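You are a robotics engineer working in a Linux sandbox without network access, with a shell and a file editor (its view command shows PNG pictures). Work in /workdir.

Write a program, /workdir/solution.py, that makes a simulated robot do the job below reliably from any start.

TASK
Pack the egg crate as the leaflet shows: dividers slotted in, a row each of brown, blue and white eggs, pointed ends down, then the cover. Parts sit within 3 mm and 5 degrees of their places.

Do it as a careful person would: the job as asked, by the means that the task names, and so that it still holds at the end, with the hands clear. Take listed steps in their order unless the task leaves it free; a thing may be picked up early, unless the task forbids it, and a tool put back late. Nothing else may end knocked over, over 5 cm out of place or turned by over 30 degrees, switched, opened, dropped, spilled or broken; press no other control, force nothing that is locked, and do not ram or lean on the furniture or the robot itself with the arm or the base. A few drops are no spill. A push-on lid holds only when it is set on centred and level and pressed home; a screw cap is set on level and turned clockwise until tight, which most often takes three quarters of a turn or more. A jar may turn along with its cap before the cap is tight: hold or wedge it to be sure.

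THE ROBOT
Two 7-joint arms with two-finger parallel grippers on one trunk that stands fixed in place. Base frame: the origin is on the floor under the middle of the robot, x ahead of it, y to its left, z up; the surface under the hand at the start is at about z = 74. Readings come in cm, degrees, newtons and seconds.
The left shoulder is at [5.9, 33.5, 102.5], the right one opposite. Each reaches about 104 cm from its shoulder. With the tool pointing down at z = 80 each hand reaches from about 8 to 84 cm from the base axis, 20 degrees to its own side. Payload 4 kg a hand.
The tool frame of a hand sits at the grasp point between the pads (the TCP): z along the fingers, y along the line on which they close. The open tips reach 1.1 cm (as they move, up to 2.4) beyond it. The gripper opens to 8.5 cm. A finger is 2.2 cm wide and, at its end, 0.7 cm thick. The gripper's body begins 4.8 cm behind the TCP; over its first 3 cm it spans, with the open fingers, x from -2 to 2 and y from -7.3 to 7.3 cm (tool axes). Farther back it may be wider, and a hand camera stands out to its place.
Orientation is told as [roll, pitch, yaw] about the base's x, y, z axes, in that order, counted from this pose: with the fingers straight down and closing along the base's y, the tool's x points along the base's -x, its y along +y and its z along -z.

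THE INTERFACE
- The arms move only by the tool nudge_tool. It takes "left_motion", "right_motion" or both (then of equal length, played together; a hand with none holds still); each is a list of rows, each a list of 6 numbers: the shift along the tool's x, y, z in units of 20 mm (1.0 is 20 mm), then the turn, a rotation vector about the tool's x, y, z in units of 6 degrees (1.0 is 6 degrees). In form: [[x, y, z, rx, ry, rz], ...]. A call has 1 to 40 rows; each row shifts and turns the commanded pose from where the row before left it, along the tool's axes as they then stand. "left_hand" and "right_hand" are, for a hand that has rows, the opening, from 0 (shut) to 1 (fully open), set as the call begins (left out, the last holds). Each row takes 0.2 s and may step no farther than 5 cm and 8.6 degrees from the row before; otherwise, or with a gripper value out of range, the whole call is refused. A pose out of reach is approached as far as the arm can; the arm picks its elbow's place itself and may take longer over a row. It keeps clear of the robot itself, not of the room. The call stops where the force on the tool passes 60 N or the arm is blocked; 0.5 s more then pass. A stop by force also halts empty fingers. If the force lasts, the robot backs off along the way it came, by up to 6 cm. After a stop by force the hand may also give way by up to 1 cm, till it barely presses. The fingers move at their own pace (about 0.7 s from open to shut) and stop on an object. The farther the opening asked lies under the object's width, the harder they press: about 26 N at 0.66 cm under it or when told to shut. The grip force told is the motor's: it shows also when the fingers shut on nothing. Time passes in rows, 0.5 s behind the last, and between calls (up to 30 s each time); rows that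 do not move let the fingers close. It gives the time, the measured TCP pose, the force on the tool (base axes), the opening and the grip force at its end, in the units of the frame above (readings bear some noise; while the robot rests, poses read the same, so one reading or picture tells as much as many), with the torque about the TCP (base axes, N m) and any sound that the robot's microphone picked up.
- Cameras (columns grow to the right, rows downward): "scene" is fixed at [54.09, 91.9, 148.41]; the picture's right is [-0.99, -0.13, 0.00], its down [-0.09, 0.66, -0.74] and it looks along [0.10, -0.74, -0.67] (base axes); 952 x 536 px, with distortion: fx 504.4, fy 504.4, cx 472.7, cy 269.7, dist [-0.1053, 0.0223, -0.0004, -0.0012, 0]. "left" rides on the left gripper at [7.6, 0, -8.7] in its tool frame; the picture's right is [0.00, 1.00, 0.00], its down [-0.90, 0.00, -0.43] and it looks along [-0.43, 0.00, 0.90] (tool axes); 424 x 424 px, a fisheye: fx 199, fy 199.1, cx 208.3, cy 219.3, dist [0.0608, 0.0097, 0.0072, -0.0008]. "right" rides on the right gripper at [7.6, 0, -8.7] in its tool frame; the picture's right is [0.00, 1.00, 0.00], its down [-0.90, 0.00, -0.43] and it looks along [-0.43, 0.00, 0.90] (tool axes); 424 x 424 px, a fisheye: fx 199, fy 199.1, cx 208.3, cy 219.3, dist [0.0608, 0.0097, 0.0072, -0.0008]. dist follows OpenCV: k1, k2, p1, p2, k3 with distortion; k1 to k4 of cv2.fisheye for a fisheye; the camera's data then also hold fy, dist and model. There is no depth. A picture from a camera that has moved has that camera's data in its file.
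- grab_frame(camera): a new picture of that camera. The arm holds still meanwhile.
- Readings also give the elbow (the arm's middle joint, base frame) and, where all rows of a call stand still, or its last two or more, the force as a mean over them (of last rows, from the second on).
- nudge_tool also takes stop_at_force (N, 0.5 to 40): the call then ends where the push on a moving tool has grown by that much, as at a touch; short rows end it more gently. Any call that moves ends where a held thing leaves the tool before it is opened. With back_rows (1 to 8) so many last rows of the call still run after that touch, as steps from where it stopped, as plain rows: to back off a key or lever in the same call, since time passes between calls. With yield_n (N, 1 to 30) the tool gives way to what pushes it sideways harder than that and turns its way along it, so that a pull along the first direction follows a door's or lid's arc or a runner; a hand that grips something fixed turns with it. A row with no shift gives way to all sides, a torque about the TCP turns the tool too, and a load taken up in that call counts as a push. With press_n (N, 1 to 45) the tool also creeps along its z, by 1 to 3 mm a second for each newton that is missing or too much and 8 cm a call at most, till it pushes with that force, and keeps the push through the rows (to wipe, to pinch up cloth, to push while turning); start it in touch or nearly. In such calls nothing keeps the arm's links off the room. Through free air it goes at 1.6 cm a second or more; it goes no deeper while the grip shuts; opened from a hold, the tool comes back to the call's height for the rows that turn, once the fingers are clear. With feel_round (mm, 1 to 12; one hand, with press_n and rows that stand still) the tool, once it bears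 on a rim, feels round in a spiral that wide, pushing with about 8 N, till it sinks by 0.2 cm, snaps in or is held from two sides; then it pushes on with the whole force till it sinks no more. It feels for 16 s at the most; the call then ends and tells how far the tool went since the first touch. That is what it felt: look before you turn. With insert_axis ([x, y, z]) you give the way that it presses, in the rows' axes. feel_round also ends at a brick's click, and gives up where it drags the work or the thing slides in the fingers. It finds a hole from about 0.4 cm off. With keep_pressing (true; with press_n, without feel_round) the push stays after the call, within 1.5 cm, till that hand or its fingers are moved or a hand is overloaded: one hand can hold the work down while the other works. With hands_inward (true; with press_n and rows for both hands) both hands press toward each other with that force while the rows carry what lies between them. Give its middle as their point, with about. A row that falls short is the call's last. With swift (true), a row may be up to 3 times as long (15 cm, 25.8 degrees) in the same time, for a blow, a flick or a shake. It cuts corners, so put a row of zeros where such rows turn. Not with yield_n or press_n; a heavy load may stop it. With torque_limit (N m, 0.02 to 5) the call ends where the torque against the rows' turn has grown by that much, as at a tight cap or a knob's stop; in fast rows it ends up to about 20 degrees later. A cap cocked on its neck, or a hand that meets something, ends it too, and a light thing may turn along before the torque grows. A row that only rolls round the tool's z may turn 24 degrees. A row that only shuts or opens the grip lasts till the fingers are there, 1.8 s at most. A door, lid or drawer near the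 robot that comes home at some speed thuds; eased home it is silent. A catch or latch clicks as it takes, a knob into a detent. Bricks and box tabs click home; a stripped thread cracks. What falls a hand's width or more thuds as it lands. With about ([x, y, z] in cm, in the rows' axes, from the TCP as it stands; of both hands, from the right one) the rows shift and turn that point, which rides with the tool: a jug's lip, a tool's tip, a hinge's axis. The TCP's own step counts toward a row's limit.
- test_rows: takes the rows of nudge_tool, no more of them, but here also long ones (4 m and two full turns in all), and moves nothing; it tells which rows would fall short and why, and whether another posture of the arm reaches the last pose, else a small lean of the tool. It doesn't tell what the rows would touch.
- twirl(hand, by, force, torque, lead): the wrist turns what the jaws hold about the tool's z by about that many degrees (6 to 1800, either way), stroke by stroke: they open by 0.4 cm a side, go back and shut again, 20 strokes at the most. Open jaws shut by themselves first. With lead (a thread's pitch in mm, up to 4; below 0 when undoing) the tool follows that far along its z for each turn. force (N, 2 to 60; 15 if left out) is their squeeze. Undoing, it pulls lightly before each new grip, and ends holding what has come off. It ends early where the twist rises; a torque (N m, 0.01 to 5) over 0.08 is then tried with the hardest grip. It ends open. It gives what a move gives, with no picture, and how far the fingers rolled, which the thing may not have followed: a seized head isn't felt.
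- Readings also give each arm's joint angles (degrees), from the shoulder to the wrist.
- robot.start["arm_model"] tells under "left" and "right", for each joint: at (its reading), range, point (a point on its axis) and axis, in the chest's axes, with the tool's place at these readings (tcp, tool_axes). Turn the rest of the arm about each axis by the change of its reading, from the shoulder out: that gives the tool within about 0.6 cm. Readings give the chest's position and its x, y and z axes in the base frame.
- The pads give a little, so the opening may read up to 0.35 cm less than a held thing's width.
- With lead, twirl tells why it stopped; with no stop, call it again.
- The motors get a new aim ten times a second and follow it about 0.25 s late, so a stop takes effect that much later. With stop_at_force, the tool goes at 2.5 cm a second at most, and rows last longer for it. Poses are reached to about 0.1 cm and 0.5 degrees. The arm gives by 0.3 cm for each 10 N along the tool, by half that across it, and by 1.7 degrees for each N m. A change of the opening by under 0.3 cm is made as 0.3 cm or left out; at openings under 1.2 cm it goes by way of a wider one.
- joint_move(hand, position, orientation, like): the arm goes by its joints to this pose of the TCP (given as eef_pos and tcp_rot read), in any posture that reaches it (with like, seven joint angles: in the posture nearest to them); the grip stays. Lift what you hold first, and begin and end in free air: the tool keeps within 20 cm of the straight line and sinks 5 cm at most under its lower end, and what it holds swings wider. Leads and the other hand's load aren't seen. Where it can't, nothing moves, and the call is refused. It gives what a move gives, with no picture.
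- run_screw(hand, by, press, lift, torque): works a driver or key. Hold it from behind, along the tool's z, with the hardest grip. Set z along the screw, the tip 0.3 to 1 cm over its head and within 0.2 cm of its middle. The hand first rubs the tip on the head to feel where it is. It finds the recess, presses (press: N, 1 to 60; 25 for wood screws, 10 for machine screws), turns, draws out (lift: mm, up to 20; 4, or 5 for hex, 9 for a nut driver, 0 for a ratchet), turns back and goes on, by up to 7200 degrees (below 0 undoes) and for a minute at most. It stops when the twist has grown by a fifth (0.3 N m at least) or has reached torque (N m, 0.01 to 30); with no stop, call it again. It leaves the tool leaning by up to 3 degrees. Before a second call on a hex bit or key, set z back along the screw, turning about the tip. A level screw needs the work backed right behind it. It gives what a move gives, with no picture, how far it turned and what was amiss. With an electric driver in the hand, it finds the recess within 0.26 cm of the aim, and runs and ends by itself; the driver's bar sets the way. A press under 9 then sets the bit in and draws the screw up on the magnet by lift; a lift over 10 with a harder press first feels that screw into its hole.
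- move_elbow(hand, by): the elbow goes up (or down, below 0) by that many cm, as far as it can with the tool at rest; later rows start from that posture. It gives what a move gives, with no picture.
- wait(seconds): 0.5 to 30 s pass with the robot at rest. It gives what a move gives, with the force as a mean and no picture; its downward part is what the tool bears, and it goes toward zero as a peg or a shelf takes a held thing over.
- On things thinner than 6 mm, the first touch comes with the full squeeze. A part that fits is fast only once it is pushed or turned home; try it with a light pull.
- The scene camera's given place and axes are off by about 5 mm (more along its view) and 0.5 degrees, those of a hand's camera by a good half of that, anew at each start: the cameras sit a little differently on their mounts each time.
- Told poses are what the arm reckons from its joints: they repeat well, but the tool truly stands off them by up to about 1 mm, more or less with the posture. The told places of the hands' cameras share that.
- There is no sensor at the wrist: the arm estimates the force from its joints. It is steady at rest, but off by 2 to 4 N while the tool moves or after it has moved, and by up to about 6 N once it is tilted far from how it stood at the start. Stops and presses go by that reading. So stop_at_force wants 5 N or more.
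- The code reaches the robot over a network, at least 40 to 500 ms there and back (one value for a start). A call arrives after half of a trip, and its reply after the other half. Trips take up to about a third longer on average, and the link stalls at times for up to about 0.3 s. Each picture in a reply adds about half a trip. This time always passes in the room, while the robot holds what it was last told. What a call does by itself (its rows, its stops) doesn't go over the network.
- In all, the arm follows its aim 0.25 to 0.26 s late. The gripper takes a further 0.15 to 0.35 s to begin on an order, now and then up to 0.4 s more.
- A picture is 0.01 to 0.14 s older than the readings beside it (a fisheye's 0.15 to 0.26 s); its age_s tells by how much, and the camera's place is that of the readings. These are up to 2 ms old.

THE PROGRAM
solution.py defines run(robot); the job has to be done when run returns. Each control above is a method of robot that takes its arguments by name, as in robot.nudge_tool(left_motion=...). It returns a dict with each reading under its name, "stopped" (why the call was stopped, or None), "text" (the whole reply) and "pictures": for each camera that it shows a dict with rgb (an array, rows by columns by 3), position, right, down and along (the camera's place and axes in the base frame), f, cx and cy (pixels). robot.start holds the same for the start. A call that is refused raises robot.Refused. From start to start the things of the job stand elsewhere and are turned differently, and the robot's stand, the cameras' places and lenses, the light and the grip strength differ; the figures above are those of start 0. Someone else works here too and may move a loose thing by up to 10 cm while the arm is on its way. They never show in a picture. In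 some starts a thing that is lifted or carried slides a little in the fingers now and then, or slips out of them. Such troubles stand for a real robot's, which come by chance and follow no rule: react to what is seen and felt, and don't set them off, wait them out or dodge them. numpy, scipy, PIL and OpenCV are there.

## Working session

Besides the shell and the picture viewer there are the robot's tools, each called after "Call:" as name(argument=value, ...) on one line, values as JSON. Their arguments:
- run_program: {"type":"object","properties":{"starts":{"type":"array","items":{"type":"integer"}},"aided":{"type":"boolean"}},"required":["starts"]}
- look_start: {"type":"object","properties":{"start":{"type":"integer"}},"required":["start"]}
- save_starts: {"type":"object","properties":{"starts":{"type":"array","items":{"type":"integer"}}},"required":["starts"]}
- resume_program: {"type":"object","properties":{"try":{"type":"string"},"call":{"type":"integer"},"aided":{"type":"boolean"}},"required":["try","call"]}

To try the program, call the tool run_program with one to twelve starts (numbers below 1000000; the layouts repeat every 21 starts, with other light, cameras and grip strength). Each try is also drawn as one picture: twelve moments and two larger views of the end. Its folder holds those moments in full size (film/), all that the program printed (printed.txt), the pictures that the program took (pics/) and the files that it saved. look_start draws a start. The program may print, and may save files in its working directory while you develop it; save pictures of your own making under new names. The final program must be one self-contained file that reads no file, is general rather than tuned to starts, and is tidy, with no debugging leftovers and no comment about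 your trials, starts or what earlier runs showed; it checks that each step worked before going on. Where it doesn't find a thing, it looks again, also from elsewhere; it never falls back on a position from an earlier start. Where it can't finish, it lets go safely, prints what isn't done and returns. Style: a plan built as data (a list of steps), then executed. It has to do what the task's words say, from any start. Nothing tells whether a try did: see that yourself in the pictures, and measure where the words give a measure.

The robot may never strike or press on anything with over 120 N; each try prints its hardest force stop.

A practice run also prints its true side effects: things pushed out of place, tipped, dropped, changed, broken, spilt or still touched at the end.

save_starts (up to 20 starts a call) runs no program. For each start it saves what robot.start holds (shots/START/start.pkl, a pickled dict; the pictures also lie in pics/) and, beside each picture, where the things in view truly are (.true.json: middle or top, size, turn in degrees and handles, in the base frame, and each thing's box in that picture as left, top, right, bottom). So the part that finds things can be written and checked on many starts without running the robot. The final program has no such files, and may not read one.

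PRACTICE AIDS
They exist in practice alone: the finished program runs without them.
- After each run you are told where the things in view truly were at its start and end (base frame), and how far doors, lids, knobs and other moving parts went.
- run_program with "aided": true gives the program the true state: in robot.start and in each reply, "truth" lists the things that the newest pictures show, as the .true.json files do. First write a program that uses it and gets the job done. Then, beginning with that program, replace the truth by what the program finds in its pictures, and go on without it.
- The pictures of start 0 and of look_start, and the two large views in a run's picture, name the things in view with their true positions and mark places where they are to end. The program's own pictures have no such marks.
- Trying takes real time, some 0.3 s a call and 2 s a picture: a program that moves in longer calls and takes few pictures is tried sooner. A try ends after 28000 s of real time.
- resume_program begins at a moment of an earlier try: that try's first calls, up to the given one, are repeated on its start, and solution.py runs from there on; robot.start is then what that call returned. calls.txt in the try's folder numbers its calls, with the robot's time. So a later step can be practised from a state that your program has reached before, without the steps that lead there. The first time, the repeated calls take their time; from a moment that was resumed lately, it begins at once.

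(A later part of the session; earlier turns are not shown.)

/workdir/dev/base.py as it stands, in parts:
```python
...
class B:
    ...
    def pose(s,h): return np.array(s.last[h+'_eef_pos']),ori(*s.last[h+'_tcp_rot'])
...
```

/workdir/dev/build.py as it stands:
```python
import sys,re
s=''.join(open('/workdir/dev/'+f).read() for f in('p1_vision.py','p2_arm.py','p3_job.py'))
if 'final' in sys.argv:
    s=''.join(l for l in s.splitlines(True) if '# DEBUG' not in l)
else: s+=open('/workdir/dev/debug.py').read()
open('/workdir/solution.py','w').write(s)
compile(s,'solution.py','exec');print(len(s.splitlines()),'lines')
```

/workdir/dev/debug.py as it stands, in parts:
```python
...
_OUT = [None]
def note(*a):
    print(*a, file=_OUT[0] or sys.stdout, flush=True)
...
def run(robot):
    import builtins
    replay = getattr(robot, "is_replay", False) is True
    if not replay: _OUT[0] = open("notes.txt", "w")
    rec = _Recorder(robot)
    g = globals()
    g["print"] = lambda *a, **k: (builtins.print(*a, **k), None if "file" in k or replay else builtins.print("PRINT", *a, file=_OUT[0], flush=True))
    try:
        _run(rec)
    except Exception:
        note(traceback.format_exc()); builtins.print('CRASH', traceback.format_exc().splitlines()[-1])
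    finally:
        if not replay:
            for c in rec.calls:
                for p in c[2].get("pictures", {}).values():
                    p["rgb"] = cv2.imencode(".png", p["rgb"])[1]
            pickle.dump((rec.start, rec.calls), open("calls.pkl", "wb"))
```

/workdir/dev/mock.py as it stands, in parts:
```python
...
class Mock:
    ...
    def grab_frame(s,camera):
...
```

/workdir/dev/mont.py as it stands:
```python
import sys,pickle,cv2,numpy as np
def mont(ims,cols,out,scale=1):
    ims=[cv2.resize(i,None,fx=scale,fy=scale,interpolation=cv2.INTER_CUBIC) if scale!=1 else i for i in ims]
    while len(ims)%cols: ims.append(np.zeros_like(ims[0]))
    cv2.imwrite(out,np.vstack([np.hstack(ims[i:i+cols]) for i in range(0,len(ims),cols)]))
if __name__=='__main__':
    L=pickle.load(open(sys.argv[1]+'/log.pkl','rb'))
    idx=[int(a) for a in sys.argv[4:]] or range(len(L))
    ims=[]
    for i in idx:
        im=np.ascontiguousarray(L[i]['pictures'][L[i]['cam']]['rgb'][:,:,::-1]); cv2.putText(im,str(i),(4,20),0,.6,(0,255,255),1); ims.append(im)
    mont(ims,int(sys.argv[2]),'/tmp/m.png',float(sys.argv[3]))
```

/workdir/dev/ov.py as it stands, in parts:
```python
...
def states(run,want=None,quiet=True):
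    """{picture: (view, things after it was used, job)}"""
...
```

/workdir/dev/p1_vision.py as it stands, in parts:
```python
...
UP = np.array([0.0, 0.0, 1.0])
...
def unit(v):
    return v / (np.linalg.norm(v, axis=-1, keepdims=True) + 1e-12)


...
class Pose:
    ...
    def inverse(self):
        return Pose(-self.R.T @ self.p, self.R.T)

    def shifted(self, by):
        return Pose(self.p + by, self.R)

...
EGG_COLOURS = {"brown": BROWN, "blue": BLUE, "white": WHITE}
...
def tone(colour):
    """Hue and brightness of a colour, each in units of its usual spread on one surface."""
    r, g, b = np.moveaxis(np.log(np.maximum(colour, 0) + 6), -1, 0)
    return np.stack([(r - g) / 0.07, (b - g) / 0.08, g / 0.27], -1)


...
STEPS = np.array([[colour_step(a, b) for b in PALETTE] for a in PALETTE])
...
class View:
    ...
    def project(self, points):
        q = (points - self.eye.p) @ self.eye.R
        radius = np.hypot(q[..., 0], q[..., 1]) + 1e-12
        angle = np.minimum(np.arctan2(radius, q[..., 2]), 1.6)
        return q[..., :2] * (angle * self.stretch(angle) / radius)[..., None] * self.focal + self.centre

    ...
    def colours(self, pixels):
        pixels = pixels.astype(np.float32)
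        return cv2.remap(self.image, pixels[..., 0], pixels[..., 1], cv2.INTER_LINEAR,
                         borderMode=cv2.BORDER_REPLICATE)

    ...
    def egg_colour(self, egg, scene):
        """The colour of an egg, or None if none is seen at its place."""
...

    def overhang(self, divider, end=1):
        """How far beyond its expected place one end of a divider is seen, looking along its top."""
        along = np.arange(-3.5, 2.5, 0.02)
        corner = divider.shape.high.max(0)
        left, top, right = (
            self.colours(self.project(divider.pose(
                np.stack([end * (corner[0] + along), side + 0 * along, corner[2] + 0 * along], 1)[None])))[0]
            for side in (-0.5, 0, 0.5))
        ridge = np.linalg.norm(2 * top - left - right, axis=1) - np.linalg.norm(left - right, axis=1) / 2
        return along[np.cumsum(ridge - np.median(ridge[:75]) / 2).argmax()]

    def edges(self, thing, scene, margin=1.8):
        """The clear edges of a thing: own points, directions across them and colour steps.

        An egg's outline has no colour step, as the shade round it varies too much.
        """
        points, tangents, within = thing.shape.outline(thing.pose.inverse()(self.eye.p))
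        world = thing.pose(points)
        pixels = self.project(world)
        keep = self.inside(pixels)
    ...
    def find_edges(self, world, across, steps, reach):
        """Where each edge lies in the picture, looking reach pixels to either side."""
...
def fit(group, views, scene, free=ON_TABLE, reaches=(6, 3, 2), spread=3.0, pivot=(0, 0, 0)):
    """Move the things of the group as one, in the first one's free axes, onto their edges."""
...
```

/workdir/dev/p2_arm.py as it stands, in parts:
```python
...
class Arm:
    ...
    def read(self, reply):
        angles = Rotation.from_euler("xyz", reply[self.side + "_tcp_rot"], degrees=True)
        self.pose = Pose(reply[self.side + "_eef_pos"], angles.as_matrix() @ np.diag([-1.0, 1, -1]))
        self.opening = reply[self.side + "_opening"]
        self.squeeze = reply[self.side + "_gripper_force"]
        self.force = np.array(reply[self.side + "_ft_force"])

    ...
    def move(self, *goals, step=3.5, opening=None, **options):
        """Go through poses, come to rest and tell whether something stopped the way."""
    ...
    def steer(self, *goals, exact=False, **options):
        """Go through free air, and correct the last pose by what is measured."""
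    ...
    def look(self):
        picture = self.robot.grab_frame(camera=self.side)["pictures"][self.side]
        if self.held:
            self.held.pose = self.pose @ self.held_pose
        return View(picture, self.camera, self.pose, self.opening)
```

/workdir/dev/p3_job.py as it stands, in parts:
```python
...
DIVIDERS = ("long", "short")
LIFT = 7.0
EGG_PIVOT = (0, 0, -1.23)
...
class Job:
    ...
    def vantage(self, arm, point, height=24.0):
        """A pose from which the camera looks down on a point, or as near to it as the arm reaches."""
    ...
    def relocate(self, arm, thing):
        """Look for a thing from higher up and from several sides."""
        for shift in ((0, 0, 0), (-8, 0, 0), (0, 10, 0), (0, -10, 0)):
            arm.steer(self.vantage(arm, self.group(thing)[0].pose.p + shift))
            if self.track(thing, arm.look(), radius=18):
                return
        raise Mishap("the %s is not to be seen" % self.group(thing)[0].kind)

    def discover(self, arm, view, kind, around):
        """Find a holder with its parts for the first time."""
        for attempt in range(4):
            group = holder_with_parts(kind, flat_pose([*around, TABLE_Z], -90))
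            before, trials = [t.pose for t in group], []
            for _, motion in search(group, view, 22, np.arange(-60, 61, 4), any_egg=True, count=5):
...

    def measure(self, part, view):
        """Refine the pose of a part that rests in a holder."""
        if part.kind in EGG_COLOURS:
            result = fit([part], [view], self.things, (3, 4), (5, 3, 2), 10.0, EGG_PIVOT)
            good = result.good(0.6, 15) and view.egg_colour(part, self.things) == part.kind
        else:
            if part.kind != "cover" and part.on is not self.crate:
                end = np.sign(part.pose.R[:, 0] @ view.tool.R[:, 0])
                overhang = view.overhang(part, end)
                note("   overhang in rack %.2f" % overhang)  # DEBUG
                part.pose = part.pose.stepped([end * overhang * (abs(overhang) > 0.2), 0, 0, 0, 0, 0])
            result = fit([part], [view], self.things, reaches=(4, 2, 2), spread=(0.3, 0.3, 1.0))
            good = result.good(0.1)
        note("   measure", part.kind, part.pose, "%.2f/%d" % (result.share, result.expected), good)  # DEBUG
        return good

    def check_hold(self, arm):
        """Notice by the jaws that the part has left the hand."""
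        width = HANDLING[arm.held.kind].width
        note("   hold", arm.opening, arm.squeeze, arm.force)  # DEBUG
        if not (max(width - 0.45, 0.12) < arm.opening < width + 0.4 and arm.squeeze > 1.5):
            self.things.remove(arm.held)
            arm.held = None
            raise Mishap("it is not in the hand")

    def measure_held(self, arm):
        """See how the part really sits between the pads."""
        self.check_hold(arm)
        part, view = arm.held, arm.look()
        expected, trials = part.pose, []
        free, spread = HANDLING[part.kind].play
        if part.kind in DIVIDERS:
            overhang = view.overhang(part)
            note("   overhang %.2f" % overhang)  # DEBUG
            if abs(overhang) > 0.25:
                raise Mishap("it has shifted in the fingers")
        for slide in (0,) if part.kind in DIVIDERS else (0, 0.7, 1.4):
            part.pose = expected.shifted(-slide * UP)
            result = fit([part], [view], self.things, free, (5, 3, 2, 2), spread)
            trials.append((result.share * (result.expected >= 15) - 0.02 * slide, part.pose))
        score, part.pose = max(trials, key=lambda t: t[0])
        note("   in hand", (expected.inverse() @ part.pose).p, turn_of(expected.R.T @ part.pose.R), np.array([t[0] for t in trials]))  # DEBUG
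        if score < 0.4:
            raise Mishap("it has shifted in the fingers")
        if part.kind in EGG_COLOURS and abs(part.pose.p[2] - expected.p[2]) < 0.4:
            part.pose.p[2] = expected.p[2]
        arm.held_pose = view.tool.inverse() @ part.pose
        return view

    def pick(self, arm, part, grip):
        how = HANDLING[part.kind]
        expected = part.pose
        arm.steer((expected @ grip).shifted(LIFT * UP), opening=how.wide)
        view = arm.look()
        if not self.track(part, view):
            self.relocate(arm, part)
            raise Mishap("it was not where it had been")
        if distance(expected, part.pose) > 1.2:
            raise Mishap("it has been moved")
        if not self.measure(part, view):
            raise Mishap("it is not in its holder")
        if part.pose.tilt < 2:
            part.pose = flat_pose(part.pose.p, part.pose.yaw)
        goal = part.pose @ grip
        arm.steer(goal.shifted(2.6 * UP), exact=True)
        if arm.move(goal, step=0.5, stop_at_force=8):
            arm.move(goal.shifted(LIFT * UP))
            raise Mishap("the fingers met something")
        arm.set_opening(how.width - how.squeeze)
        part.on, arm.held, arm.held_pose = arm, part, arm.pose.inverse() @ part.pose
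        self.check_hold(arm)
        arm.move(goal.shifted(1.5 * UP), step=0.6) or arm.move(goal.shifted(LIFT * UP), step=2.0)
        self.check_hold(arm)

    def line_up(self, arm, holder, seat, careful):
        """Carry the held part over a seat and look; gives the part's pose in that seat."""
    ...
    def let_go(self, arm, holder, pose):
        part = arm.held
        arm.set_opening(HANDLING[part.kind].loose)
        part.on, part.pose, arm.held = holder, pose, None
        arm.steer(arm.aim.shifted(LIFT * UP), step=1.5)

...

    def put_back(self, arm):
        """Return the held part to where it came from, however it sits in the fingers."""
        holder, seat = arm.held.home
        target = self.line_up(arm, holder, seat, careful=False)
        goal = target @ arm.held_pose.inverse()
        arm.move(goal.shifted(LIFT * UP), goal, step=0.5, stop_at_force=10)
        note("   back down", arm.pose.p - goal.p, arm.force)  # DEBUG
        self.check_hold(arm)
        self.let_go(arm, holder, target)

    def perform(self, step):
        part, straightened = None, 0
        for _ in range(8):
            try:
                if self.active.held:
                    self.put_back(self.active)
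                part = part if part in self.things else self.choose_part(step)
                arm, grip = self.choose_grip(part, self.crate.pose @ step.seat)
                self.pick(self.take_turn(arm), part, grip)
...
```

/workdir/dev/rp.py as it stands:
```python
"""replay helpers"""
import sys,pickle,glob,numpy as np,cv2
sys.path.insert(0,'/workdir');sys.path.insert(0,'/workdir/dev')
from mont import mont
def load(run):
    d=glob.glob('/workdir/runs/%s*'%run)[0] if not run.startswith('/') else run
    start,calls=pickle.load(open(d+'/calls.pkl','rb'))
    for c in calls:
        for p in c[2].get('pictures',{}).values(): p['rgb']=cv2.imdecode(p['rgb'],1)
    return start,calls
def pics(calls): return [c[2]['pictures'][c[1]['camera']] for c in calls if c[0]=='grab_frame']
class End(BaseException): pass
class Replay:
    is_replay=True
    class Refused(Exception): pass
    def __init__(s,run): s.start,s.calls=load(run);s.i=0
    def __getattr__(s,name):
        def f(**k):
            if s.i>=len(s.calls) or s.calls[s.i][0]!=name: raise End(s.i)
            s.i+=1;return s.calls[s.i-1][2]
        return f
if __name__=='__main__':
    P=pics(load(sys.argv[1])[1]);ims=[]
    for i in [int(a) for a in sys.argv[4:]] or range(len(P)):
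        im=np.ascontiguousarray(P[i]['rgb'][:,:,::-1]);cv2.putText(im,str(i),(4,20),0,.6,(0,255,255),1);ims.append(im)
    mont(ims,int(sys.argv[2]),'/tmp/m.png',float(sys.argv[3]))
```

Call:
run_program(starts=[2,16,11,4,5,6], aided=true)

```text
start 2: the program ran to its end; ended at 94 s after 43 calls; force stops 0; side effects: none; picture: runs/012_start2/film.png
truly, at the start (base frame, cm): egg crate middle [68.5, 13.3, 75.7], turned -90.0 degrees; long divider middle [48.7, 31.8, 75.7], turned -67.0 degrees; long divider middle [51.8, 33.1, 75.7], turned -67.0 degrees; short divider middle [45.5, -9.0, 75.7], turned -93.0 degrees; short divider middle [48.9, -9.2, 75.7], turned -93.0 degrees; short divider middle [52.3, -9.4, 75.7], turned -93.0 degrees; white egg middle [70.3, -28.6, 77.4], turned -92.0 degrees; white egg middle [64.7, -9.1, 77.4], turned -92.0 degrees; white egg middle [77.0, -22.4, 77.4], turned -92.0 degrees; white egg middle [70.8, -15.8, 77.4], turned -92.0 degrees; blue egg middle [64.2, -21.9, 77.4], turned -92.0 degrees; blue egg middle [76.7, -28.8, 77.4], turned -92.0 degrees; blue egg middle [71.1, -9.4, 77.4], turned -92.0 degrees; blue egg middle [77.2, -16.0, 77.4], turned -92.0 degrees; brown egg middle [70.6, -22.2, 77.4], turned -92.0 degrees; brown egg middle [64.4, -15.5, 77.4], turned -92.0 degrees
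truly, at the end (base frame, cm): egg crate middle [68.5, 13.3, 75.7], turned -90.0 degrees; long divider middle [48.7, 31.8, 75.7], turned -67.0 degrees; long divider middle [51.8, 33.2, 75.7], turned -67.0 degrees; short divider middle [45.5, -9.0, 75.7], turned -93.0 degrees; short divider middle [48.9, -9.2, 75.7], turned -93.0 degrees; short divider middle [52.3, -9.4, 75.7], turned -93.0 degrees; white egg middle [70.3, -28.6, 77.4], turned -92.0 degrees; white egg middle [64.7, -9.1, 77.4], turned -92.0 degrees; white egg middle [77.0, -22.4, 77.4], turned -92.0 degrees; white egg middle [70.8, -15.8, 77.4], turned -92.0 degrees; blue egg middle [64.2, -21.9, 77.4], turned -92.0 degrees; blue egg middle [76.7, -28.8, 77.4], turned -92.0 degrees; blue egg middle [71.1, -9.4, 77.4], turned -92.0 degrees; blue egg middle [77.2, -16.0, 77.4], turned -92.0 degrees; brown egg middle [70.6, -22.2, 77.4], turned -92.0 degrees; brown egg middle [64.4, -15.5, 77.4], turned -92.0 degrees
far long divider: it is not in the hand
Not done: it is not in the hand

start 16: the program ran to its end; ended at 637 s after 323 calls; force stops 0; side effects: crate short is still touched; picture: runs/012_start16/film.png
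truly, at the start (base frame, cm): egg crate middle [69.5, 16.5, 75.7], turned -88.0 degrees; long divider middle [45.4, 33.2, 75.7], turned -90.0 degrees; long divider middle [48.8, 33.2, 75.7], turned -90.0 degrees; short divider middle [46.1, -2.2, 75.7], turned -96.0 degrees; short divider middle [49.5, -2.5, 75.7], turned -96.0 degrees; short divider middle [52.9, -2.9, 75.7], turned -96.0 degrees; white egg middle [68.5, -26.3, 77.4], turned -105.0 degrees; white egg middle [67.1, -6.1, 77.4], turned -105.0 degrees; white egg middle [76.3, -21.7, 77.4], turned -105.0 degrees; white egg middle [71.7, -13.9, 77.4], turned -105.0 degrees; blue egg middle [63.9, -18.5, 77.4], turned -105.0 degrees; blue egg middle [74.7, -27.9, 77.4], turned -105.0 degrees; blue egg middle [73.3, -7.8, 77.4], turned -105.0 degrees; blue egg middle [77.9, -15.6, 77.4], turned -105.0 degrees; brown egg middle [70.1, -20.1, 77.4], turned -105.0 degrees; brown egg middle [65.5, -12.3, 77.4], turned -105.0 degrees
truly, at the end (base frame, cm): egg crate middle [69.5, 16.5, 75.7], turned -88.0 degrees; long divider middle [66.7, 16.4, 76.5], turned -88.0 degrees; long divider middle [72.3, 16.6, 76.5], turned -88.0 degrees; short divider middle [62.8, 21.9, 83.5], turned 2.0 degrees; short divider middle [69.5, 16.5, 76.5], turned 2.0 degrees; short divider middle [69.7, 10.9, 76.5], turned 2.0 degrees; white egg middle [68.5, -26.3, 77.4], turned -105.0 degrees; white egg middle [67.1, -6.1, 77.4], turned -105.0 degrees; white egg middle [76.3, -21.7, 77.4], turned -105.0 degrees; white egg middle [71.7, -13.9, 77.4], turned -105.0 degrees; blue egg middle [63.9, -18.5, 77.4], turned -105.0 degrees; blue egg middle [74.7, -27.9, 77.4], turned -105.0 degrees; blue egg middle [73.3,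 -7.8, 77.4], turned -105.0 degrees; blue egg middle [77.9, -15.6, 77.4], turned -105.0 degrees; brown egg middle [70.1, -20.1, 77.4], turned -105.0 degrees; brown egg middle [65.5, -12.3, 77.4], turned -105.0 degrees
right short divider: it has shifted in the fingers
right short divider: it has shifted in the fingers
right short divider: it has shifted in the fingers
right short divider: it has shifted in the fingers
right short divider: it has shifted in the fingers
right short divider: it has shifted in the fingers
right short divider: it has shifted in the fingers
left short divider: it has shifted in the fingers
left short divider: it has shifted in the fingers
left short divider: it has shifted in the fingers
left short divider: it has shifted in the fingers
left short divider: it has shifted in the fingers
left short divider: it has shifted in the fingers
left short divider: it has shifted in the fingers
left short divider: it has shifted in the fingers
Not done: gave up

start 11: the program ran to its end; ended at 328 s after 151 calls; force stops 0; side effects: crate short is still touched; picture: runs/012_start11/film.png
truly, at the start (base frame, cm): egg crate middle [73.0, 12.7, 75.7], turned -86.0 degrees; long divider middle [48.2, 35.3, 75.7], turned -92.0 degrees; long divider middle [51.6, 35.2, 75.7], turned -92.0 degrees; short divider middle [48.3, 0.1, 75.7], turned -109.0 degrees; short divider middle [51.5, -1.0, 75.7], turned -109.0 degrees; short divider middle [54.7, -2.1, 75.7], turned -109.0 degrees; white egg middle [70.6, -28.6, 77.4], turned -95.0 degrees; white egg middle [66.0, -8.9, 77.4], turned -95.0 degrees; white egg middle [77.5, -22.8, 77.4], turned -95.0 degrees; white egg middle [71.8, -15.8, 77.4], turned -95.0 degrees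; blue egg middle [64.8, -21.6, 77.4], turned -95.0 degrees; blue egg middle [76.9, -29.2, 77.4], turned -95.0 degrees; blue egg middle [72.4, -9.5, 77.4], turned -95.0 degrees; blue egg middle [78.1, -16.4, 77.4], turned -95.0 degrees; brown egg middle [71.2, -22.2, 77.4], turned -95.0 degrees; brown egg middle [65.4, -15.3, 77.4], turned -95.0 degrees
truly, at the end (base frame, cm): egg crate middle [73.0, 12.6, 75.7], turned -86.0 degrees; long divider middle [75.8, 12.8, 76.5], turned -86.0 degrees; long divider middle [70.2, 12.4, 76.5], turned -86.0 degrees; short divider middle [48.7, 0.0, 75.7], turned -110.0 degrees; short divider middle [66.6, 12.2, 83.4], turned 3.0 degrees; short divider middle [55.1, -2.3, 75.7], turned -110.0 degrees; white egg middle [70.6, -28.6, 77.4], turned -95.0 degrees; white egg middle [66.0, -8.9, 77.4], turned -95.0 degrees; white egg middle [77.5, -22.8, 77.4], turned -95.0 degrees; white egg middle [71.8, -15.8, 77.4], turned -95.0 degrees; blue egg middle [64.8, -21.6, 77.4], turned -95.0 degrees; blue egg middle [76.9, -29.2, 77.4], turned -95.0 degrees; blue egg middle [72.4, -9.5, 77.4], turned -95.0 degrees; blue egg middle [78.1, -16.4, 77.4], turned -95.0 degrees; brown egg middle [71.2, -22.2, 77.4], turned -95.0 degrees; brown egg middle [65.4, -15.3, 77.4], turned -95.0 degrees
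middle short divider: it has shifted in the fingers
middle short divider: it has shifted in the fingers
middle short divider: it is not in its holder
middle short divider: it is not in its holder
middle short divider: it is not in its holder
middle short divider: it has shifted in the fingers
middle short divider: it has shifted in the fingers
middle short divider: it has shifted in the fingers
Not done: gave up

start 4: the program ran to its end; ended at 197 s after 111 calls; force stops 0; side effects: none; picture: runs/012_start4/film.png
truly, at the start (base frame, cm): egg crate middle [72.1, 15.8, 75.7], turned -83.0 degrees; long divider middle [49.6, 29.6, 75.7], turned -87.0 degrees; long divider middle [53.0, 29.8, 75.7], turned -87.0 degrees; short divider middle [48.0, -7.6, 75.7], turned -95.0 degrees; short divider middle [51.3, -7.9, 75.7], turned -95.0 degrees; short divider middle [54.7, -8.2, 75.7], turned -95.0 degrees; white egg middle [71.8, -27.1, 77.4], turned -89.0 degrees; white egg middle [65.1, -8.0, 77.4], turned -89.0 degrees; white egg middle [78.1, -20.6, 77.4], turned -89.0 degrees; white egg middle [71.6, -14.3, 77.4], turned -89.0 degrees; blue egg middle [65.3, -20.8, 77.4], turned -89.0 degrees; blue egg middle [78.2, -27.0, 77.4], turned -89.0 degrees; blue egg middle [71.5, -7.9, 77.4], turned -89.0 degrees; blue egg middle [78.0, -14.2, 77.4], turned -89.0 degrees; brown egg middle [71.7, -20.7, 77.4], turned -89.0 degrees; brown egg middle [65.2, -14.4, 77.4], turned -89.0 degrees
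truly, at the end (base frame, cm): egg crate middle [72.2, 15.8, 75.7], turned -83.0 degrees; long divider middle [69.4, 15.5, 76.5], turned -83.0 degrees; long divider middle [74.9, 16.2, 76.5], turned -83.0 degrees; short divider middle [47.9, -7.5, 75.7], turned -97.0 degrees; short divider middle [50.6, -7.9, 75.8], turned -97.0 degrees; short divider middle [54.7, -8.3, 75.7], turned -97.0 degrees; white egg middle [71.8, -27.1, 77.4], turned -89.0 degrees; white egg middle [65.1, -8.0, 77.4], turned -89.0 degrees; white egg middle [78.1, -20.6, 77.4], turned -89.0 degrees; white egg middle [71.6, -14.3, 77.4], turned -89.0 degrees; blue egg middle [65.3, -20.8, 77.4], turned -89.0 degrees; blue egg middle [78.2, -27.0, 77.4], turned -89.0 degrees; blue egg middle [71.5, -7.9, 77.4], turned -89.0 degrees; blue egg middle [78.0, -14.2, 77.4], turned -89.0 degrees; brown egg middle [71.7, -20.7, 77.4], turned -89.0 degrees; brown egg middle [65.2, -14.4, 77.4], turned -89.0 degrees
middle short divider: it has shifted in the fingers
middle short divider: it has shifted in the fingers
middle short divider: it is not in the hand
Not done: it is not in the hand

start 5: the program ran to its end; ended at 191 s after 119 calls; force stops 0; side effects: none; picture: runs/012_start5/film.png
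truly, at the start (base frame, cm): egg crate middle [70.5, 15.6, 75.7], turned -82.0 degrees; long divider middle [48.3, 40.1, 75.7], turned -72.0 degrees; long divider middle [51.6, 41.2, 75.7], turned -72.0 degrees; short divider middle [46.5, -7.5, 75.7], turned -97.0 degrees; short divider middle [49.9, -7.9, 75.7], turned -97.0 degrees; short divider middle [53.3, -8.3, 75.7], turned -97.0 degrees; white egg middle [69.3, -26.3, 77.4], turned -94.0 degrees; white egg middle [64.0, -6.7, 77.4], turned -94.0 degrees; white egg middle [76.0, -20.3, 77.4], turned -94.0 degrees; white egg middle [70.0, -13.5, 77.4], turned -94.0 degrees; blue egg middle [63.3, -19.5, 77.4], turned -94.0 degrees; blue egg middle [75.6, -26.7, 77.4], turned -94.0 degrees; blue egg middle [70.4, -7.1, 77.4], turned -94.0 degrees; blue egg middle [76.4, -13.9, 77.4], turned -94.0 degrees; brown egg middle [69.6, -19.9, 77.4], turned -94.0 degrees; brown egg middle [63.7, -13.1, 77.4], turned -94.0 degrees
truly, at the end (base frame, cm): egg crate middle [70.5, 15.6, 75.7], turned -82.0 degrees; long divider middle [67.7, 15.2, 76.5], turned -82.0 degrees; long divider middle [73.3, 16.0, 76.5], turned -82.0 degrees; short divider middle [46.5, -7.5, 75.7], turned -97.0 degrees; short divider middle [49.2, -7.9, 75.8], turned -97.0 degrees; short divider middle [53.3, -8.3, 75.7], turned -97.0 degrees; white egg middle [69.3, -26.3, 77.4], turned -94.0 degrees; white egg middle [64.0, -6.7, 77.4], turned -94.0 degrees; white egg middle [76.0, -20.3, 77.4], turned -94.0 degrees; white egg middle [70.0, -13.5, 77.4], turned -94.0 degrees; blue egg middle [63.3, -19.5, 77.4], turned -94.0 degrees; blue egg middle [75.6, -26.7, 77.4], turned -94.0 degrees; blue egg middle [70.4, -7.1, 77.4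], turned -94.0 degrees; blue egg middle [76.4, -13.9, 77.4], turned -94.0 degrees; brown egg middle [69.6, -19.9, 77.4], turned -94.0 degrees; brown egg middle [63.7, -13.1, 77.4], turned -94.0 degrees
middle short divider: it has shifted in the fingers
middle short divider: the fingers met something
middle short divider: the fingers met something
middle short divider: the fingers met something
middle short divider: the fingers met something
middle short divider: the fingers met something
middle short divider: the fingers met something
middle short divider: the fingers met something
Not done: gave up

start 6: the program ran to its end; ended at 307 s after 177 calls; force stops 0; side effects: crate short is still touched; picture: runs/012_start6/film.png
truly, at the start (base frame, cm): egg crate middle [69.4, 17.1, 75.7], turned -95.0 degrees; long divider middle [50.4, 33.0, 75.7], turned -86.0 degrees; long divider middle [53.8, 33.3, 75.7], turned -86.0 degrees; short divider middle [46.8, -10.4, 75.7], turned -79.0 degrees; short divider middle [50.1, -9.8, 75.7], turned -79.0 degrees; short divider middle [53.5, -9.2, 75.7], turned -79.0 degrees; white egg middle [67.8, -22.5, 77.4], turned -91.0 degrees; white egg middle [61.7, -3.2, 77.4], turned -91.0 degrees; white egg middle [74.3, -16.2, 77.4], turned -91.0 degrees; white egg middle [68.0, -9.7, 77.4], turned -91.0 degrees; blue egg middle [61.5, -16.0, 77.4], turned -91.0 degrees; blue egg middle [74.2, -22.6, 77.4], turned -91.0 degrees; blue egg middle [68.1, -3.3, 77.4], turned -91.0 degrees; blue egg middle [74.4, -9.8, 77.4], turned -91.0 degrees; brown egg middle [67.9, -16.1, 77.4], turned -91.0 degrees; brown egg middle [61.6, -9.6, 77.4], turned -91.0 degrees
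truly, at the end (base frame, cm): egg crate middle [69.4, 17.2, 75.7], turned -95.0 degrees; long divider middle [66.6, 17.5, 76.5], turned -95.0 degrees; long divider middle [72.2, 17.0, 76.5], turned -95.0 degrees; short divider middle [46.7, -10.4, 75.7], turned -79.0 degrees; short divider middle [63.0, 17.9, 83.4], turned -5.0 degrees; short divider middle [53.4, -9.2, 75.7], turned -79.0 degrees; white egg middle [67.8, -22.5, 77.4], turned -91.0 degrees; white egg middle [61.7, -3.2, 77.4], turned -91.0 degrees; white egg middle [74.3, -16.2, 77.4], turned -91.0 degrees; white egg middle [68.0, -9.7, 77.4], turned -91.0 degrees; blue egg middle [61.5, -16.0, 77.4], turned -91.0 degrees; blue egg middle [74.2, -22.6, 77.4], turned -91.0 degrees; blue egg middle [68.1, -3.3, 77.4], turned -91.0 degrees; blue egg middle [74.4, -9.8, 77.4], turned -91.0 degrees; brown egg middle [67.9, -16.1, 77.4], turned -91.0 degrees; brown egg middle [61.6, -9.6, 77.4], turned -91.0 degrees
middle short divider: it has shifted in the fingers
middle short divider: it has shifted in the fingers
middle short divider: it has shifted in the fingers
middle short divider: it has shifted in the fingers
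middle short divider: it has shifted in the fingers
middle short divider: it has shifted in the fingers
middle short divider: it has shifted in the fingers
middle short divider: it has shifted in the fingers
Not done: gave up
```

```bash
cd /workdir && for s in 16 11 4 5 6; do echo "== $s: " $(grep overhang runs/012_start$s/notes.txt | awk '{printf "%s%s ", ($2=="in"?"r":"H"), $NF}'); done; sed -n '/STEP/,$p' runs/012_start2/notes.txt | cut -c1-150; for s in 16 11 4 6; do grep -B2 -m1 -n "PRINT.*shifted" runs/012_start$s/notes.txt | head -1; done
cat > /tmp/a.py <<'E'
import sys;sys.path.insert(0,'/workdir/dev')
from rp import *
import re
ims=[]
for s in (16,11,4,6):
    t=open('/workdir/runs/012_start%d/notes.txt'%s).read();n=int(re.findall(r'picture (\d+)',t[:t.index('shifted')])[-1])
    P=pics(load('012_start%d'%s)[1])
    for k in (n-1,n): ims.append(cv2.resize(np.ascontiguousarray(P[k]['rgb'][70:290,130:290,::-1]),None,fx=2.6,fy=2.6,interpolation=cv2.INTER_CUBIC))
mont(ims,4,'/tmp/m.png')
E
python3 /tmp/a.py
```

```text
== 16:  r0.04 H-0.06 r0.18 H-0.04 r0.10 H0.00 r0.16 H2.38 r0.14 H2.38 r0.28 H2.40 r0.06 H2.24 r0.12 H2.28 r0.18 H2.40 r0.18 H2.46 r0.28 H0.00 r0.10 H2.30 r1.84 H-2.34 r2.48 H2.34 r1.18 H2.34 r-1.54 H2.38 r-1.48 H-2.50 r-1.40 H-2.32 r-0.84 H2.28
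== 11:  r-0.08 H-0.04 r-0.02 H-0.14 r0.06 H2.36 r0.06 H2.30 r0.42 r2.32 r-2.44 r0.28 H0.12 H2.36 r-0.34 H2.36 r-0.04 H-0.44
== 4:  r-0.04 H-0.04 r-0.06 H-0.16 r0.14 H2.18 r0.16 H2.20 r0.28
== 5:  r0.06 H-0.04 r0.02 H-0.14 r0.32 H2.34 r-0.32 r-0.14 r-0.30 r-0.08 r-0.24 r-0.24 r-0.28
== 6:  r-0.16 H-0.10 r-0.02 H-0.14 r0.06 H2.02 r0.02 H2.20 r0.16 H2.14 r0.00 H2.16 r0.06 H2.18 r-0.04 H2.20 r-0.04 H2.08 r-0.02 H2.20
STEP far long divider
   option left 3.81
  [picture 13 left call 32]
   agree long rack <50.28 32.50 73.99 y-67.3 t0.0> 0.86/313 bare 0.00
   overhang in rack -0.34
   measure long <51.84 33.19 75.69 y-67.2 t0.0> 0.70/121 True
   hold 0.39 29.4 [-1.4 -0.3  2.2]
   !! call 37 t=85.3 stopped: stopped in row 5 (left hand): the held thing left the tool; the commanded pose is now the measured one
   hold 0.0 26.1 [ 0.3 -0.1 -0.8]
PRINT far long divider: it is not in the hand
  [picture 14 left call 38]
  [picture 15 left call 40]
  [picture 16 left call 42]
  [picture 17 scene call 43]
PRINT Not done: it is not in the hand
127-  [picture 26 left call 98]
113-  [picture 22 left call 77]
125-  [picture 22 left call 78]
125-  [picture 22 left call 75]
```

View /tmp/m.png

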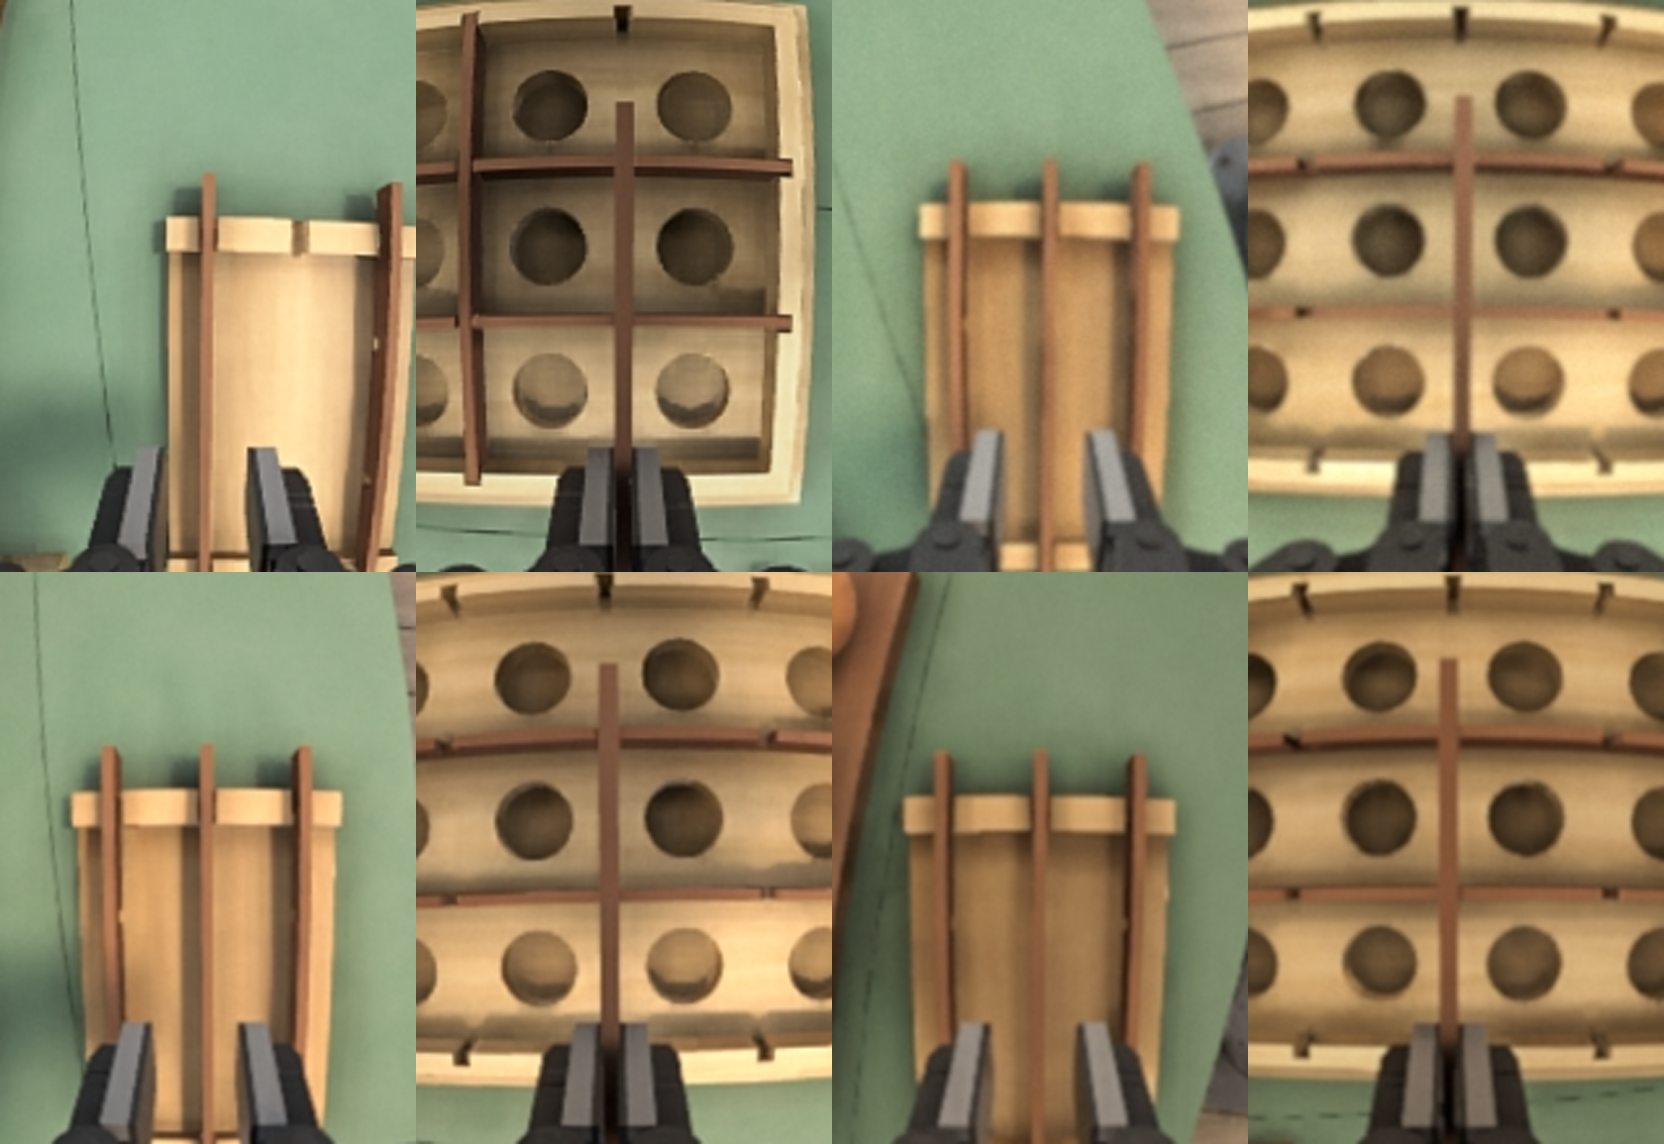

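```bash
cd /workdir && sed -n '/STEP middle/,$p' runs/012_start5/notes.txt | head -24 | cut -c1-130;  sed -n '/STEP middle/,$p' runs/012_start4/notes.txt | grep -v "hold\|picture"| head -22 | cut -c1-130; python3 - <<'E'
import sys;sys.path.insert(0,'dev')
from rp import *
np.set_printoptions(suppress=True,precision=2,linewidth=200)
s,c=load('012_start2')
for i in range(33,38):
    n,k,r=c[i]
    print(i+1,n,{a:(len(b) if isinstance(b,list) else b) for a,b in k.items()},r.get('t'),r.get('left_eef_pos'),r.get('left_opening'))
print(c[36][2]['text'][-420:])
print(c[36][2].keys())
E
python3 dev/ov.py 012_start5 4 2.6 130,70,290,290 21 23 24 25
```

```text
STEP middle short divider
   option left 3.39
  [picture 21 left call 69]
   agree short rack <49.83 -7.91 74.01 y-96.6 t0.0> 0.75/366 bare 0.00
   overhang in rack 0.32
   measure short <49.82 -7.96 75.71 y-96.7 t0.0> 0.60/93 True
   hold 0.4 21.3 [-1.1 -0.9  1.2]
   hold 0.4 21.9 [-0.7 -0.9 -1.5]
   hold 0.4 21.4 [-1.7 -0.9  0.5]
  [picture 22 left call 77]
   overhang 2.34
PRINT middle short divider: it has shifted in the fingers
   hold 0.4 22.2 [-1.5 -0.3 -1.9]
  [picture 23 left call 79]
   agree short rack <49.92 -7.91 74.01 y-96.7 t0.0> 0.84/310 bare 0.00
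   !! call 80 t=142.2 stopped: stopped in row 17 (left hand): the force on the tool changed by as much as was asked; the commanded
   back down [ 0.13 -0.09  0.8 ] [-0.9 -1.2 -1. ]
   hold 0.4 21.6 [-0.9 -1.2 -1. ]
   option left 3.39
  [picture 24 left call 84]
   agree short rack <49.87 -7.91 74.01 y-96.8 t0.0> 0.63/374 bare 0.00
   overhang in rack -0.32
   measure short <49.93 -7.84 75.71 y-96.7 t0.0> 0.16/94 True
   !! call 86 t=150.7 stopped: stopped in row 6 (left hand): the force on the tool changed by as much as was asked; the commanded 
STEP middle short divider
   option left 3.36
   agree short rack <51.40 -7.99 73.98 y-95.2 t0.0> 0.81/378 bare 0.00
   overhang in rack 0.14
   measure short <51.41 -7.99 75.68 y-95.1 t0.0> 0.56/89 True
   overhang 2.18
PRINT middle short divider: it has shifted in the fingers
   agree short rack <51.44 -7.96 73.98 y-95.7 t0.0> 0.88/329 bare 0.00
   back down [0.05 0.   0.01] [-2.8  1.9  4.2]
   option left 3.36
   agree short rack <51.32 -7.94 73.98 y-95.9 t0.0> 0.79/379 bare 0.00
   overhang in rack 0.16
   measure short <51.33 -7.95 75.68 y-96.0 t0.0> 0.55/89 True
   overhang 2.20
PRINT middle short divider: it has shifted in the fingers
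   agree short rack <51.39 -7.92 73.98 y-96.8 t0.0> 0.80/326 bare 0.00
   !! call 96 t=178.2 stopped: stopped in row 18 (left hand): the force on the tool changed by as much as was asked; the commanded
   back down [-0.04 -0.14  0.56] [-0.9  0.9  1.2]
   option left 3.38
   agree short rack <51.36 -7.97 73.98 y-97.0 t0.0> 0.79/380 bare 0.00
   overhang in rack 0.28
   measure short <51.38 -8.16 75.68 y-97.6 t0.0> 0.54/95 True
34 nudge_tool {'left_motion': 8, 'stop_at_force': 8} 79.4 [51.62, 33.72, 77.59] 1.96
35 nudge_tool {'left_motion': 5, 'left_hand': 0.0} 81.7 [51.63, 33.73, 77.6] 0.39
36 nudge_tool {'left_motion': 5} 83.7 [51.61, 33.71, 79.07] 0.39
37 nudge_tool {'left_motion': 5} 85.3 [51.62, 33.72, 84.63] 0.0
38 grab_frame {'camera': 'left'} None None None
.23]
right_opening: 8.51
right_gripper_force: 0.0
right_joint angles: [-57.8, 15.0, -70.5, 119.6, 33.2, 34.1, -33.3]
right_elbow: [10.71, -42.19, 143.31]
left joints allow a turn about the tool's z of: [160.0, -300.0]
chest position: [0.0, -0.0, 102.48]
chest axes: [[1.0, 0.0, 0.0], [0.0, 1.0, 0.0], [0.0, 0.0, 1.0]]
stopped in row 5 (left hand): the held thing left the tool; the commanded pose is now the measured one
dict_keys(['stopped', 'text', 't', 'left_eef_pos', 'left_tcp_rot', 'left_ft_force', 'left_mean force', 'left_wrist_torque', 'left_opening', 'left_gripper_force', 'left_joint angles', 'left_elbow', 'right_eef_pos', 'right_tcp_rot', 'right_ft_force', 'right_mean force', 'right_wrist_torque', 'right_opening', 'right_gripper_force', 'right_joint angles', 'right_elbow', "left joints allow a turn about the tool's z of", 'chest position', 'chest axes', 'stopped in row 5 (left hand)', 'truth', 'pictures'])
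middle short divider: it has shifted in the fingers
middle short divider: the fingers met something
```

View /tmp/m.png

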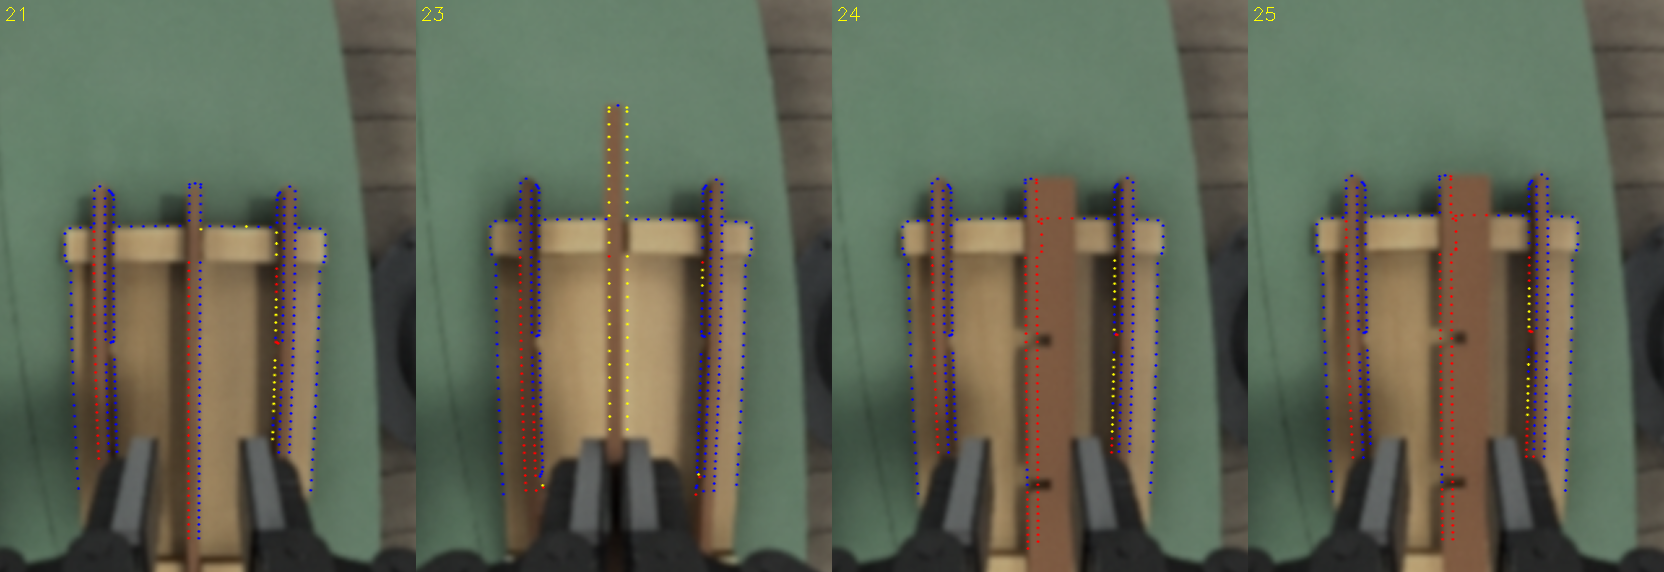

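```bash
cd /workdir && python3 - <<'E'
V,A,J='dev/p1_vision.py','dev/p2_arm.py','dev/p3_job.py'
s=open(V).read()
i,j=s.index('    def overhang(self'),s.index('    def edges(self')
s=s[:i]+'''    def far_end(self, divider, offsets):
        """Points on top of a divider, given from its end that is ahead of the hand."""
        end = np.sign(divider.pose.R[:, 0] @ self.tool.R[:, 0])
        corner = divider.shape.high.max(0) * (1, 0, 1)
        return divider.pose((corner + offsets) * (end, end, 1))

    def overhang(self, divider, beyond):
        """How far ahead of its expected place the far end of a divider is seen against a surface."""
        tip = self.far_end(divider, [[0, 0, 0], [1, 0, 0]])
        start, end = self.project(tip)
        scale = np.linalg.norm(end - start)
        found, clear = self.find_edges(tip[:1], unit(end - start)[None], STEPS[DARK, [beyond]], 1.3 * scale)
        return (found[0] - start) @ (end - start) / scale ** 2 if clear[0] else np.inf

    def on_edge(self, divider):
        """Whether the far end of a divider shows as a thin line against the table."""
        points = self.far_end(divider, [[[x, y, 0] for x in (-0.6, -0.45, -0.3)] for y in (-0.7, 0, 0.7)])
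        left, top, right = tone(self.colours(self.project(points)))[..., 0].mean(1)
        note("   on edge %.1f" % (top - max(left, right)))  # DEBUG
        return top - max(left, right) > 2.5

'''+s[j:]
open(V,'w').write(s)
s=open(J).read()
def sub(a,b):
    global s
    assert s.count(a)==1,a;s=s.replace(a,b)
i,j=s.index('    def measure(self'),s.index('    def check_hold')
s=s[:i]+'''    def measure(self, part, view):
        """Refine the pose of a part that rests in a holder, and tell whether it is there."""
        good = True
        if part.kind in EGG_COLOURS:
            result = fit([part], [view], self.things, (3, 4), (5, 3, 2), 10.0, EGG_PIVOT)
            good = result.good(0.6, 15) and view.egg_colour(part, self.things) == part.kind
        else:
            if part.kind in DIVIDERS and part.on is not self.crate:
                overhang = view.overhang(part, TABLE)
                note("   overhang in rack %.2f" % overhang)  # DEBUG
                if overhang < np.inf:
                    ends = view.far_end(part, [[0, 0, 0], [overhang, 0, 0]])
                    part.pose = part.pose.shifted(ends[1] - ends[0])
                good = overhang < np.inf and view.on_edge(part)
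            result = fit([part], [view], self.things, reaches=(3, 2, 2), spread=(0.2, 0.1, 0.5))
        note("   measure", part.kind, part.pose, "%.2f/%d" % (result.share, result.expected), good)  # DEBUG
        return good

'''+s[j:]
sub("overhang = view.overhang(part)\n","overhang = view.overhang(part, PALE)\n")
sub('''            self.things.remove(arm.held)
            arm.held = None
''','''            part, arm.held = arm.held, None
            part.on, part.pose = part.home[0], part.home[0].pose @ part.home[1]
''')
sub('''        part.on, arm.held, arm.held_pose = arm, part, arm.pose.inverse() @ part.pose
''','''        part.on, arm.held, arm.held_pose = arm, part, grip.inverse()
        arm.held_pose.p += (arm.pose.inverse()(part.pose.p) - arm.held_pose.p) * (1, 0, 1)
''')
i,j=s.index('    def put_back(self'),s.index('    def perform')
s=s[:i]+'''    def put_back(self, arm):
        """Return the held part to where it came from, however it sits in the fingers."""
        holder, seat = arm.held.home
        target = self.line_up(arm, holder, seat, careful=False)
        goal = target @ arm.held_pose.inverse()
        if not arm.move(goal.shifted(LIFT * UP), goal.shifted(2.8 * UP), step=0.5, stop_at_force=10):
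            arm.steer(goal.shifted(2.8 * UP), exact=True)
            arm.move(goal, step=0.3, stop_at_force=10)
        note("   back down", arm.pose.p - goal.p, arm.force)  # DEBUG
        self.check_hold(arm)
        self.let_go(arm, holder, target)

'''+s[j:]
sub('''                    arm.look()
                    arm.move(arm.pose.shifted(8 * UP), opening=8.5)
                    arm.look()
                    arm.move(self.vantage(arm, arm.pose.p))
                    arm.look()
                    arm.robot.grab_frame(camera="scene")
                    raise
''','''                    arm.look()
                    arm.move(arm.pose.shifted(8 * UP), opening=8.5)
                    arm.look()
                    arm.move(self.vantage(arm, arm.pose.p))
                    arm.look()
                    arm.robot.grab_frame(camera="scene")
                if "in its holder" in str(mishap):
                    raise
''')
open(J,'w').write(s)
D='dev/debug.py';s=open(D).read()
sub('''(builtins.print(*a, **k), None if "file" in k or replay else builtins.print("PRINT", *a, file=_OUT[0], flush=True))''','''builtins.print(*a, **k) if "file" in k or replay else (builtins.print("PRINT", *a, file=_OUT[0], flush=True), "Not done" in str(a) and builtins.print(*a))''')
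open(D,'w').write(s)
E
python3 dev/build.py; cat > /tmp/a.py <<'E'
import sys;sys.path.insert(0,'/workdir/dev')
from ov import *
import io
for run,want in (('012_start5',[13,14,17,18,21,22,24]),('012_start4',[13,14,17,18,21,22]),('012_start6',[13,14,17,18,21,22]),('012_start11',[13,14,17,18,21,22]),('012_start16',[13,14,17,18,21,22])):
    S._OUT[0]=io.StringIO()
    try: states(run,[22],False)
    except Exception as e: print(repr(e))
    print(run,[l.strip() for l in S._OUT[0].getvalue().splitlines() if 'overhang' in l or 'on edge' in l])
E
python3 /tmp/a.py
```

```text
1272 lines
near long divider: the left arm does not get there
near long divider: it is not in the hand
012_start5 ['overhang in rack 0.05', 'on edge 6.2', 'overhang -0.01', 'overhang in rack 0.03', 'on edge 6.3', 'overhang -0.03']
012_start4 ['overhang in rack -0.02', 'on edge 6.5', 'overhang -0.05', 'overhang in rack -0.07', 'on edge 6.4', 'overhang -0.14', 'overhang in rack 0.01', 'on edge 6.9', 'overhang -0.01']
012_start6 ['overhang in rack -0.02', 'on edge 6.6', 'overhang -0.03', 'overhang in rack 0.01', 'on edge 6.8', 'overhang -0.11', 'overhang in rack 0.03', 'on edge 6.6', 'overhang -0.02']
far long divider: the left arm does not get there
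far long divider: it is not in the hand
012_start11 ['overhang in rack -0.01', 'on edge 5.7', 'overhang -0.03']
near long divider: the left arm does not get there
012_start16 ['overhang in rack 0.02', 'on edge 6.6', 'overhang -0.06', 'overhang in rack 0.16', 'on edge 6.4']
```

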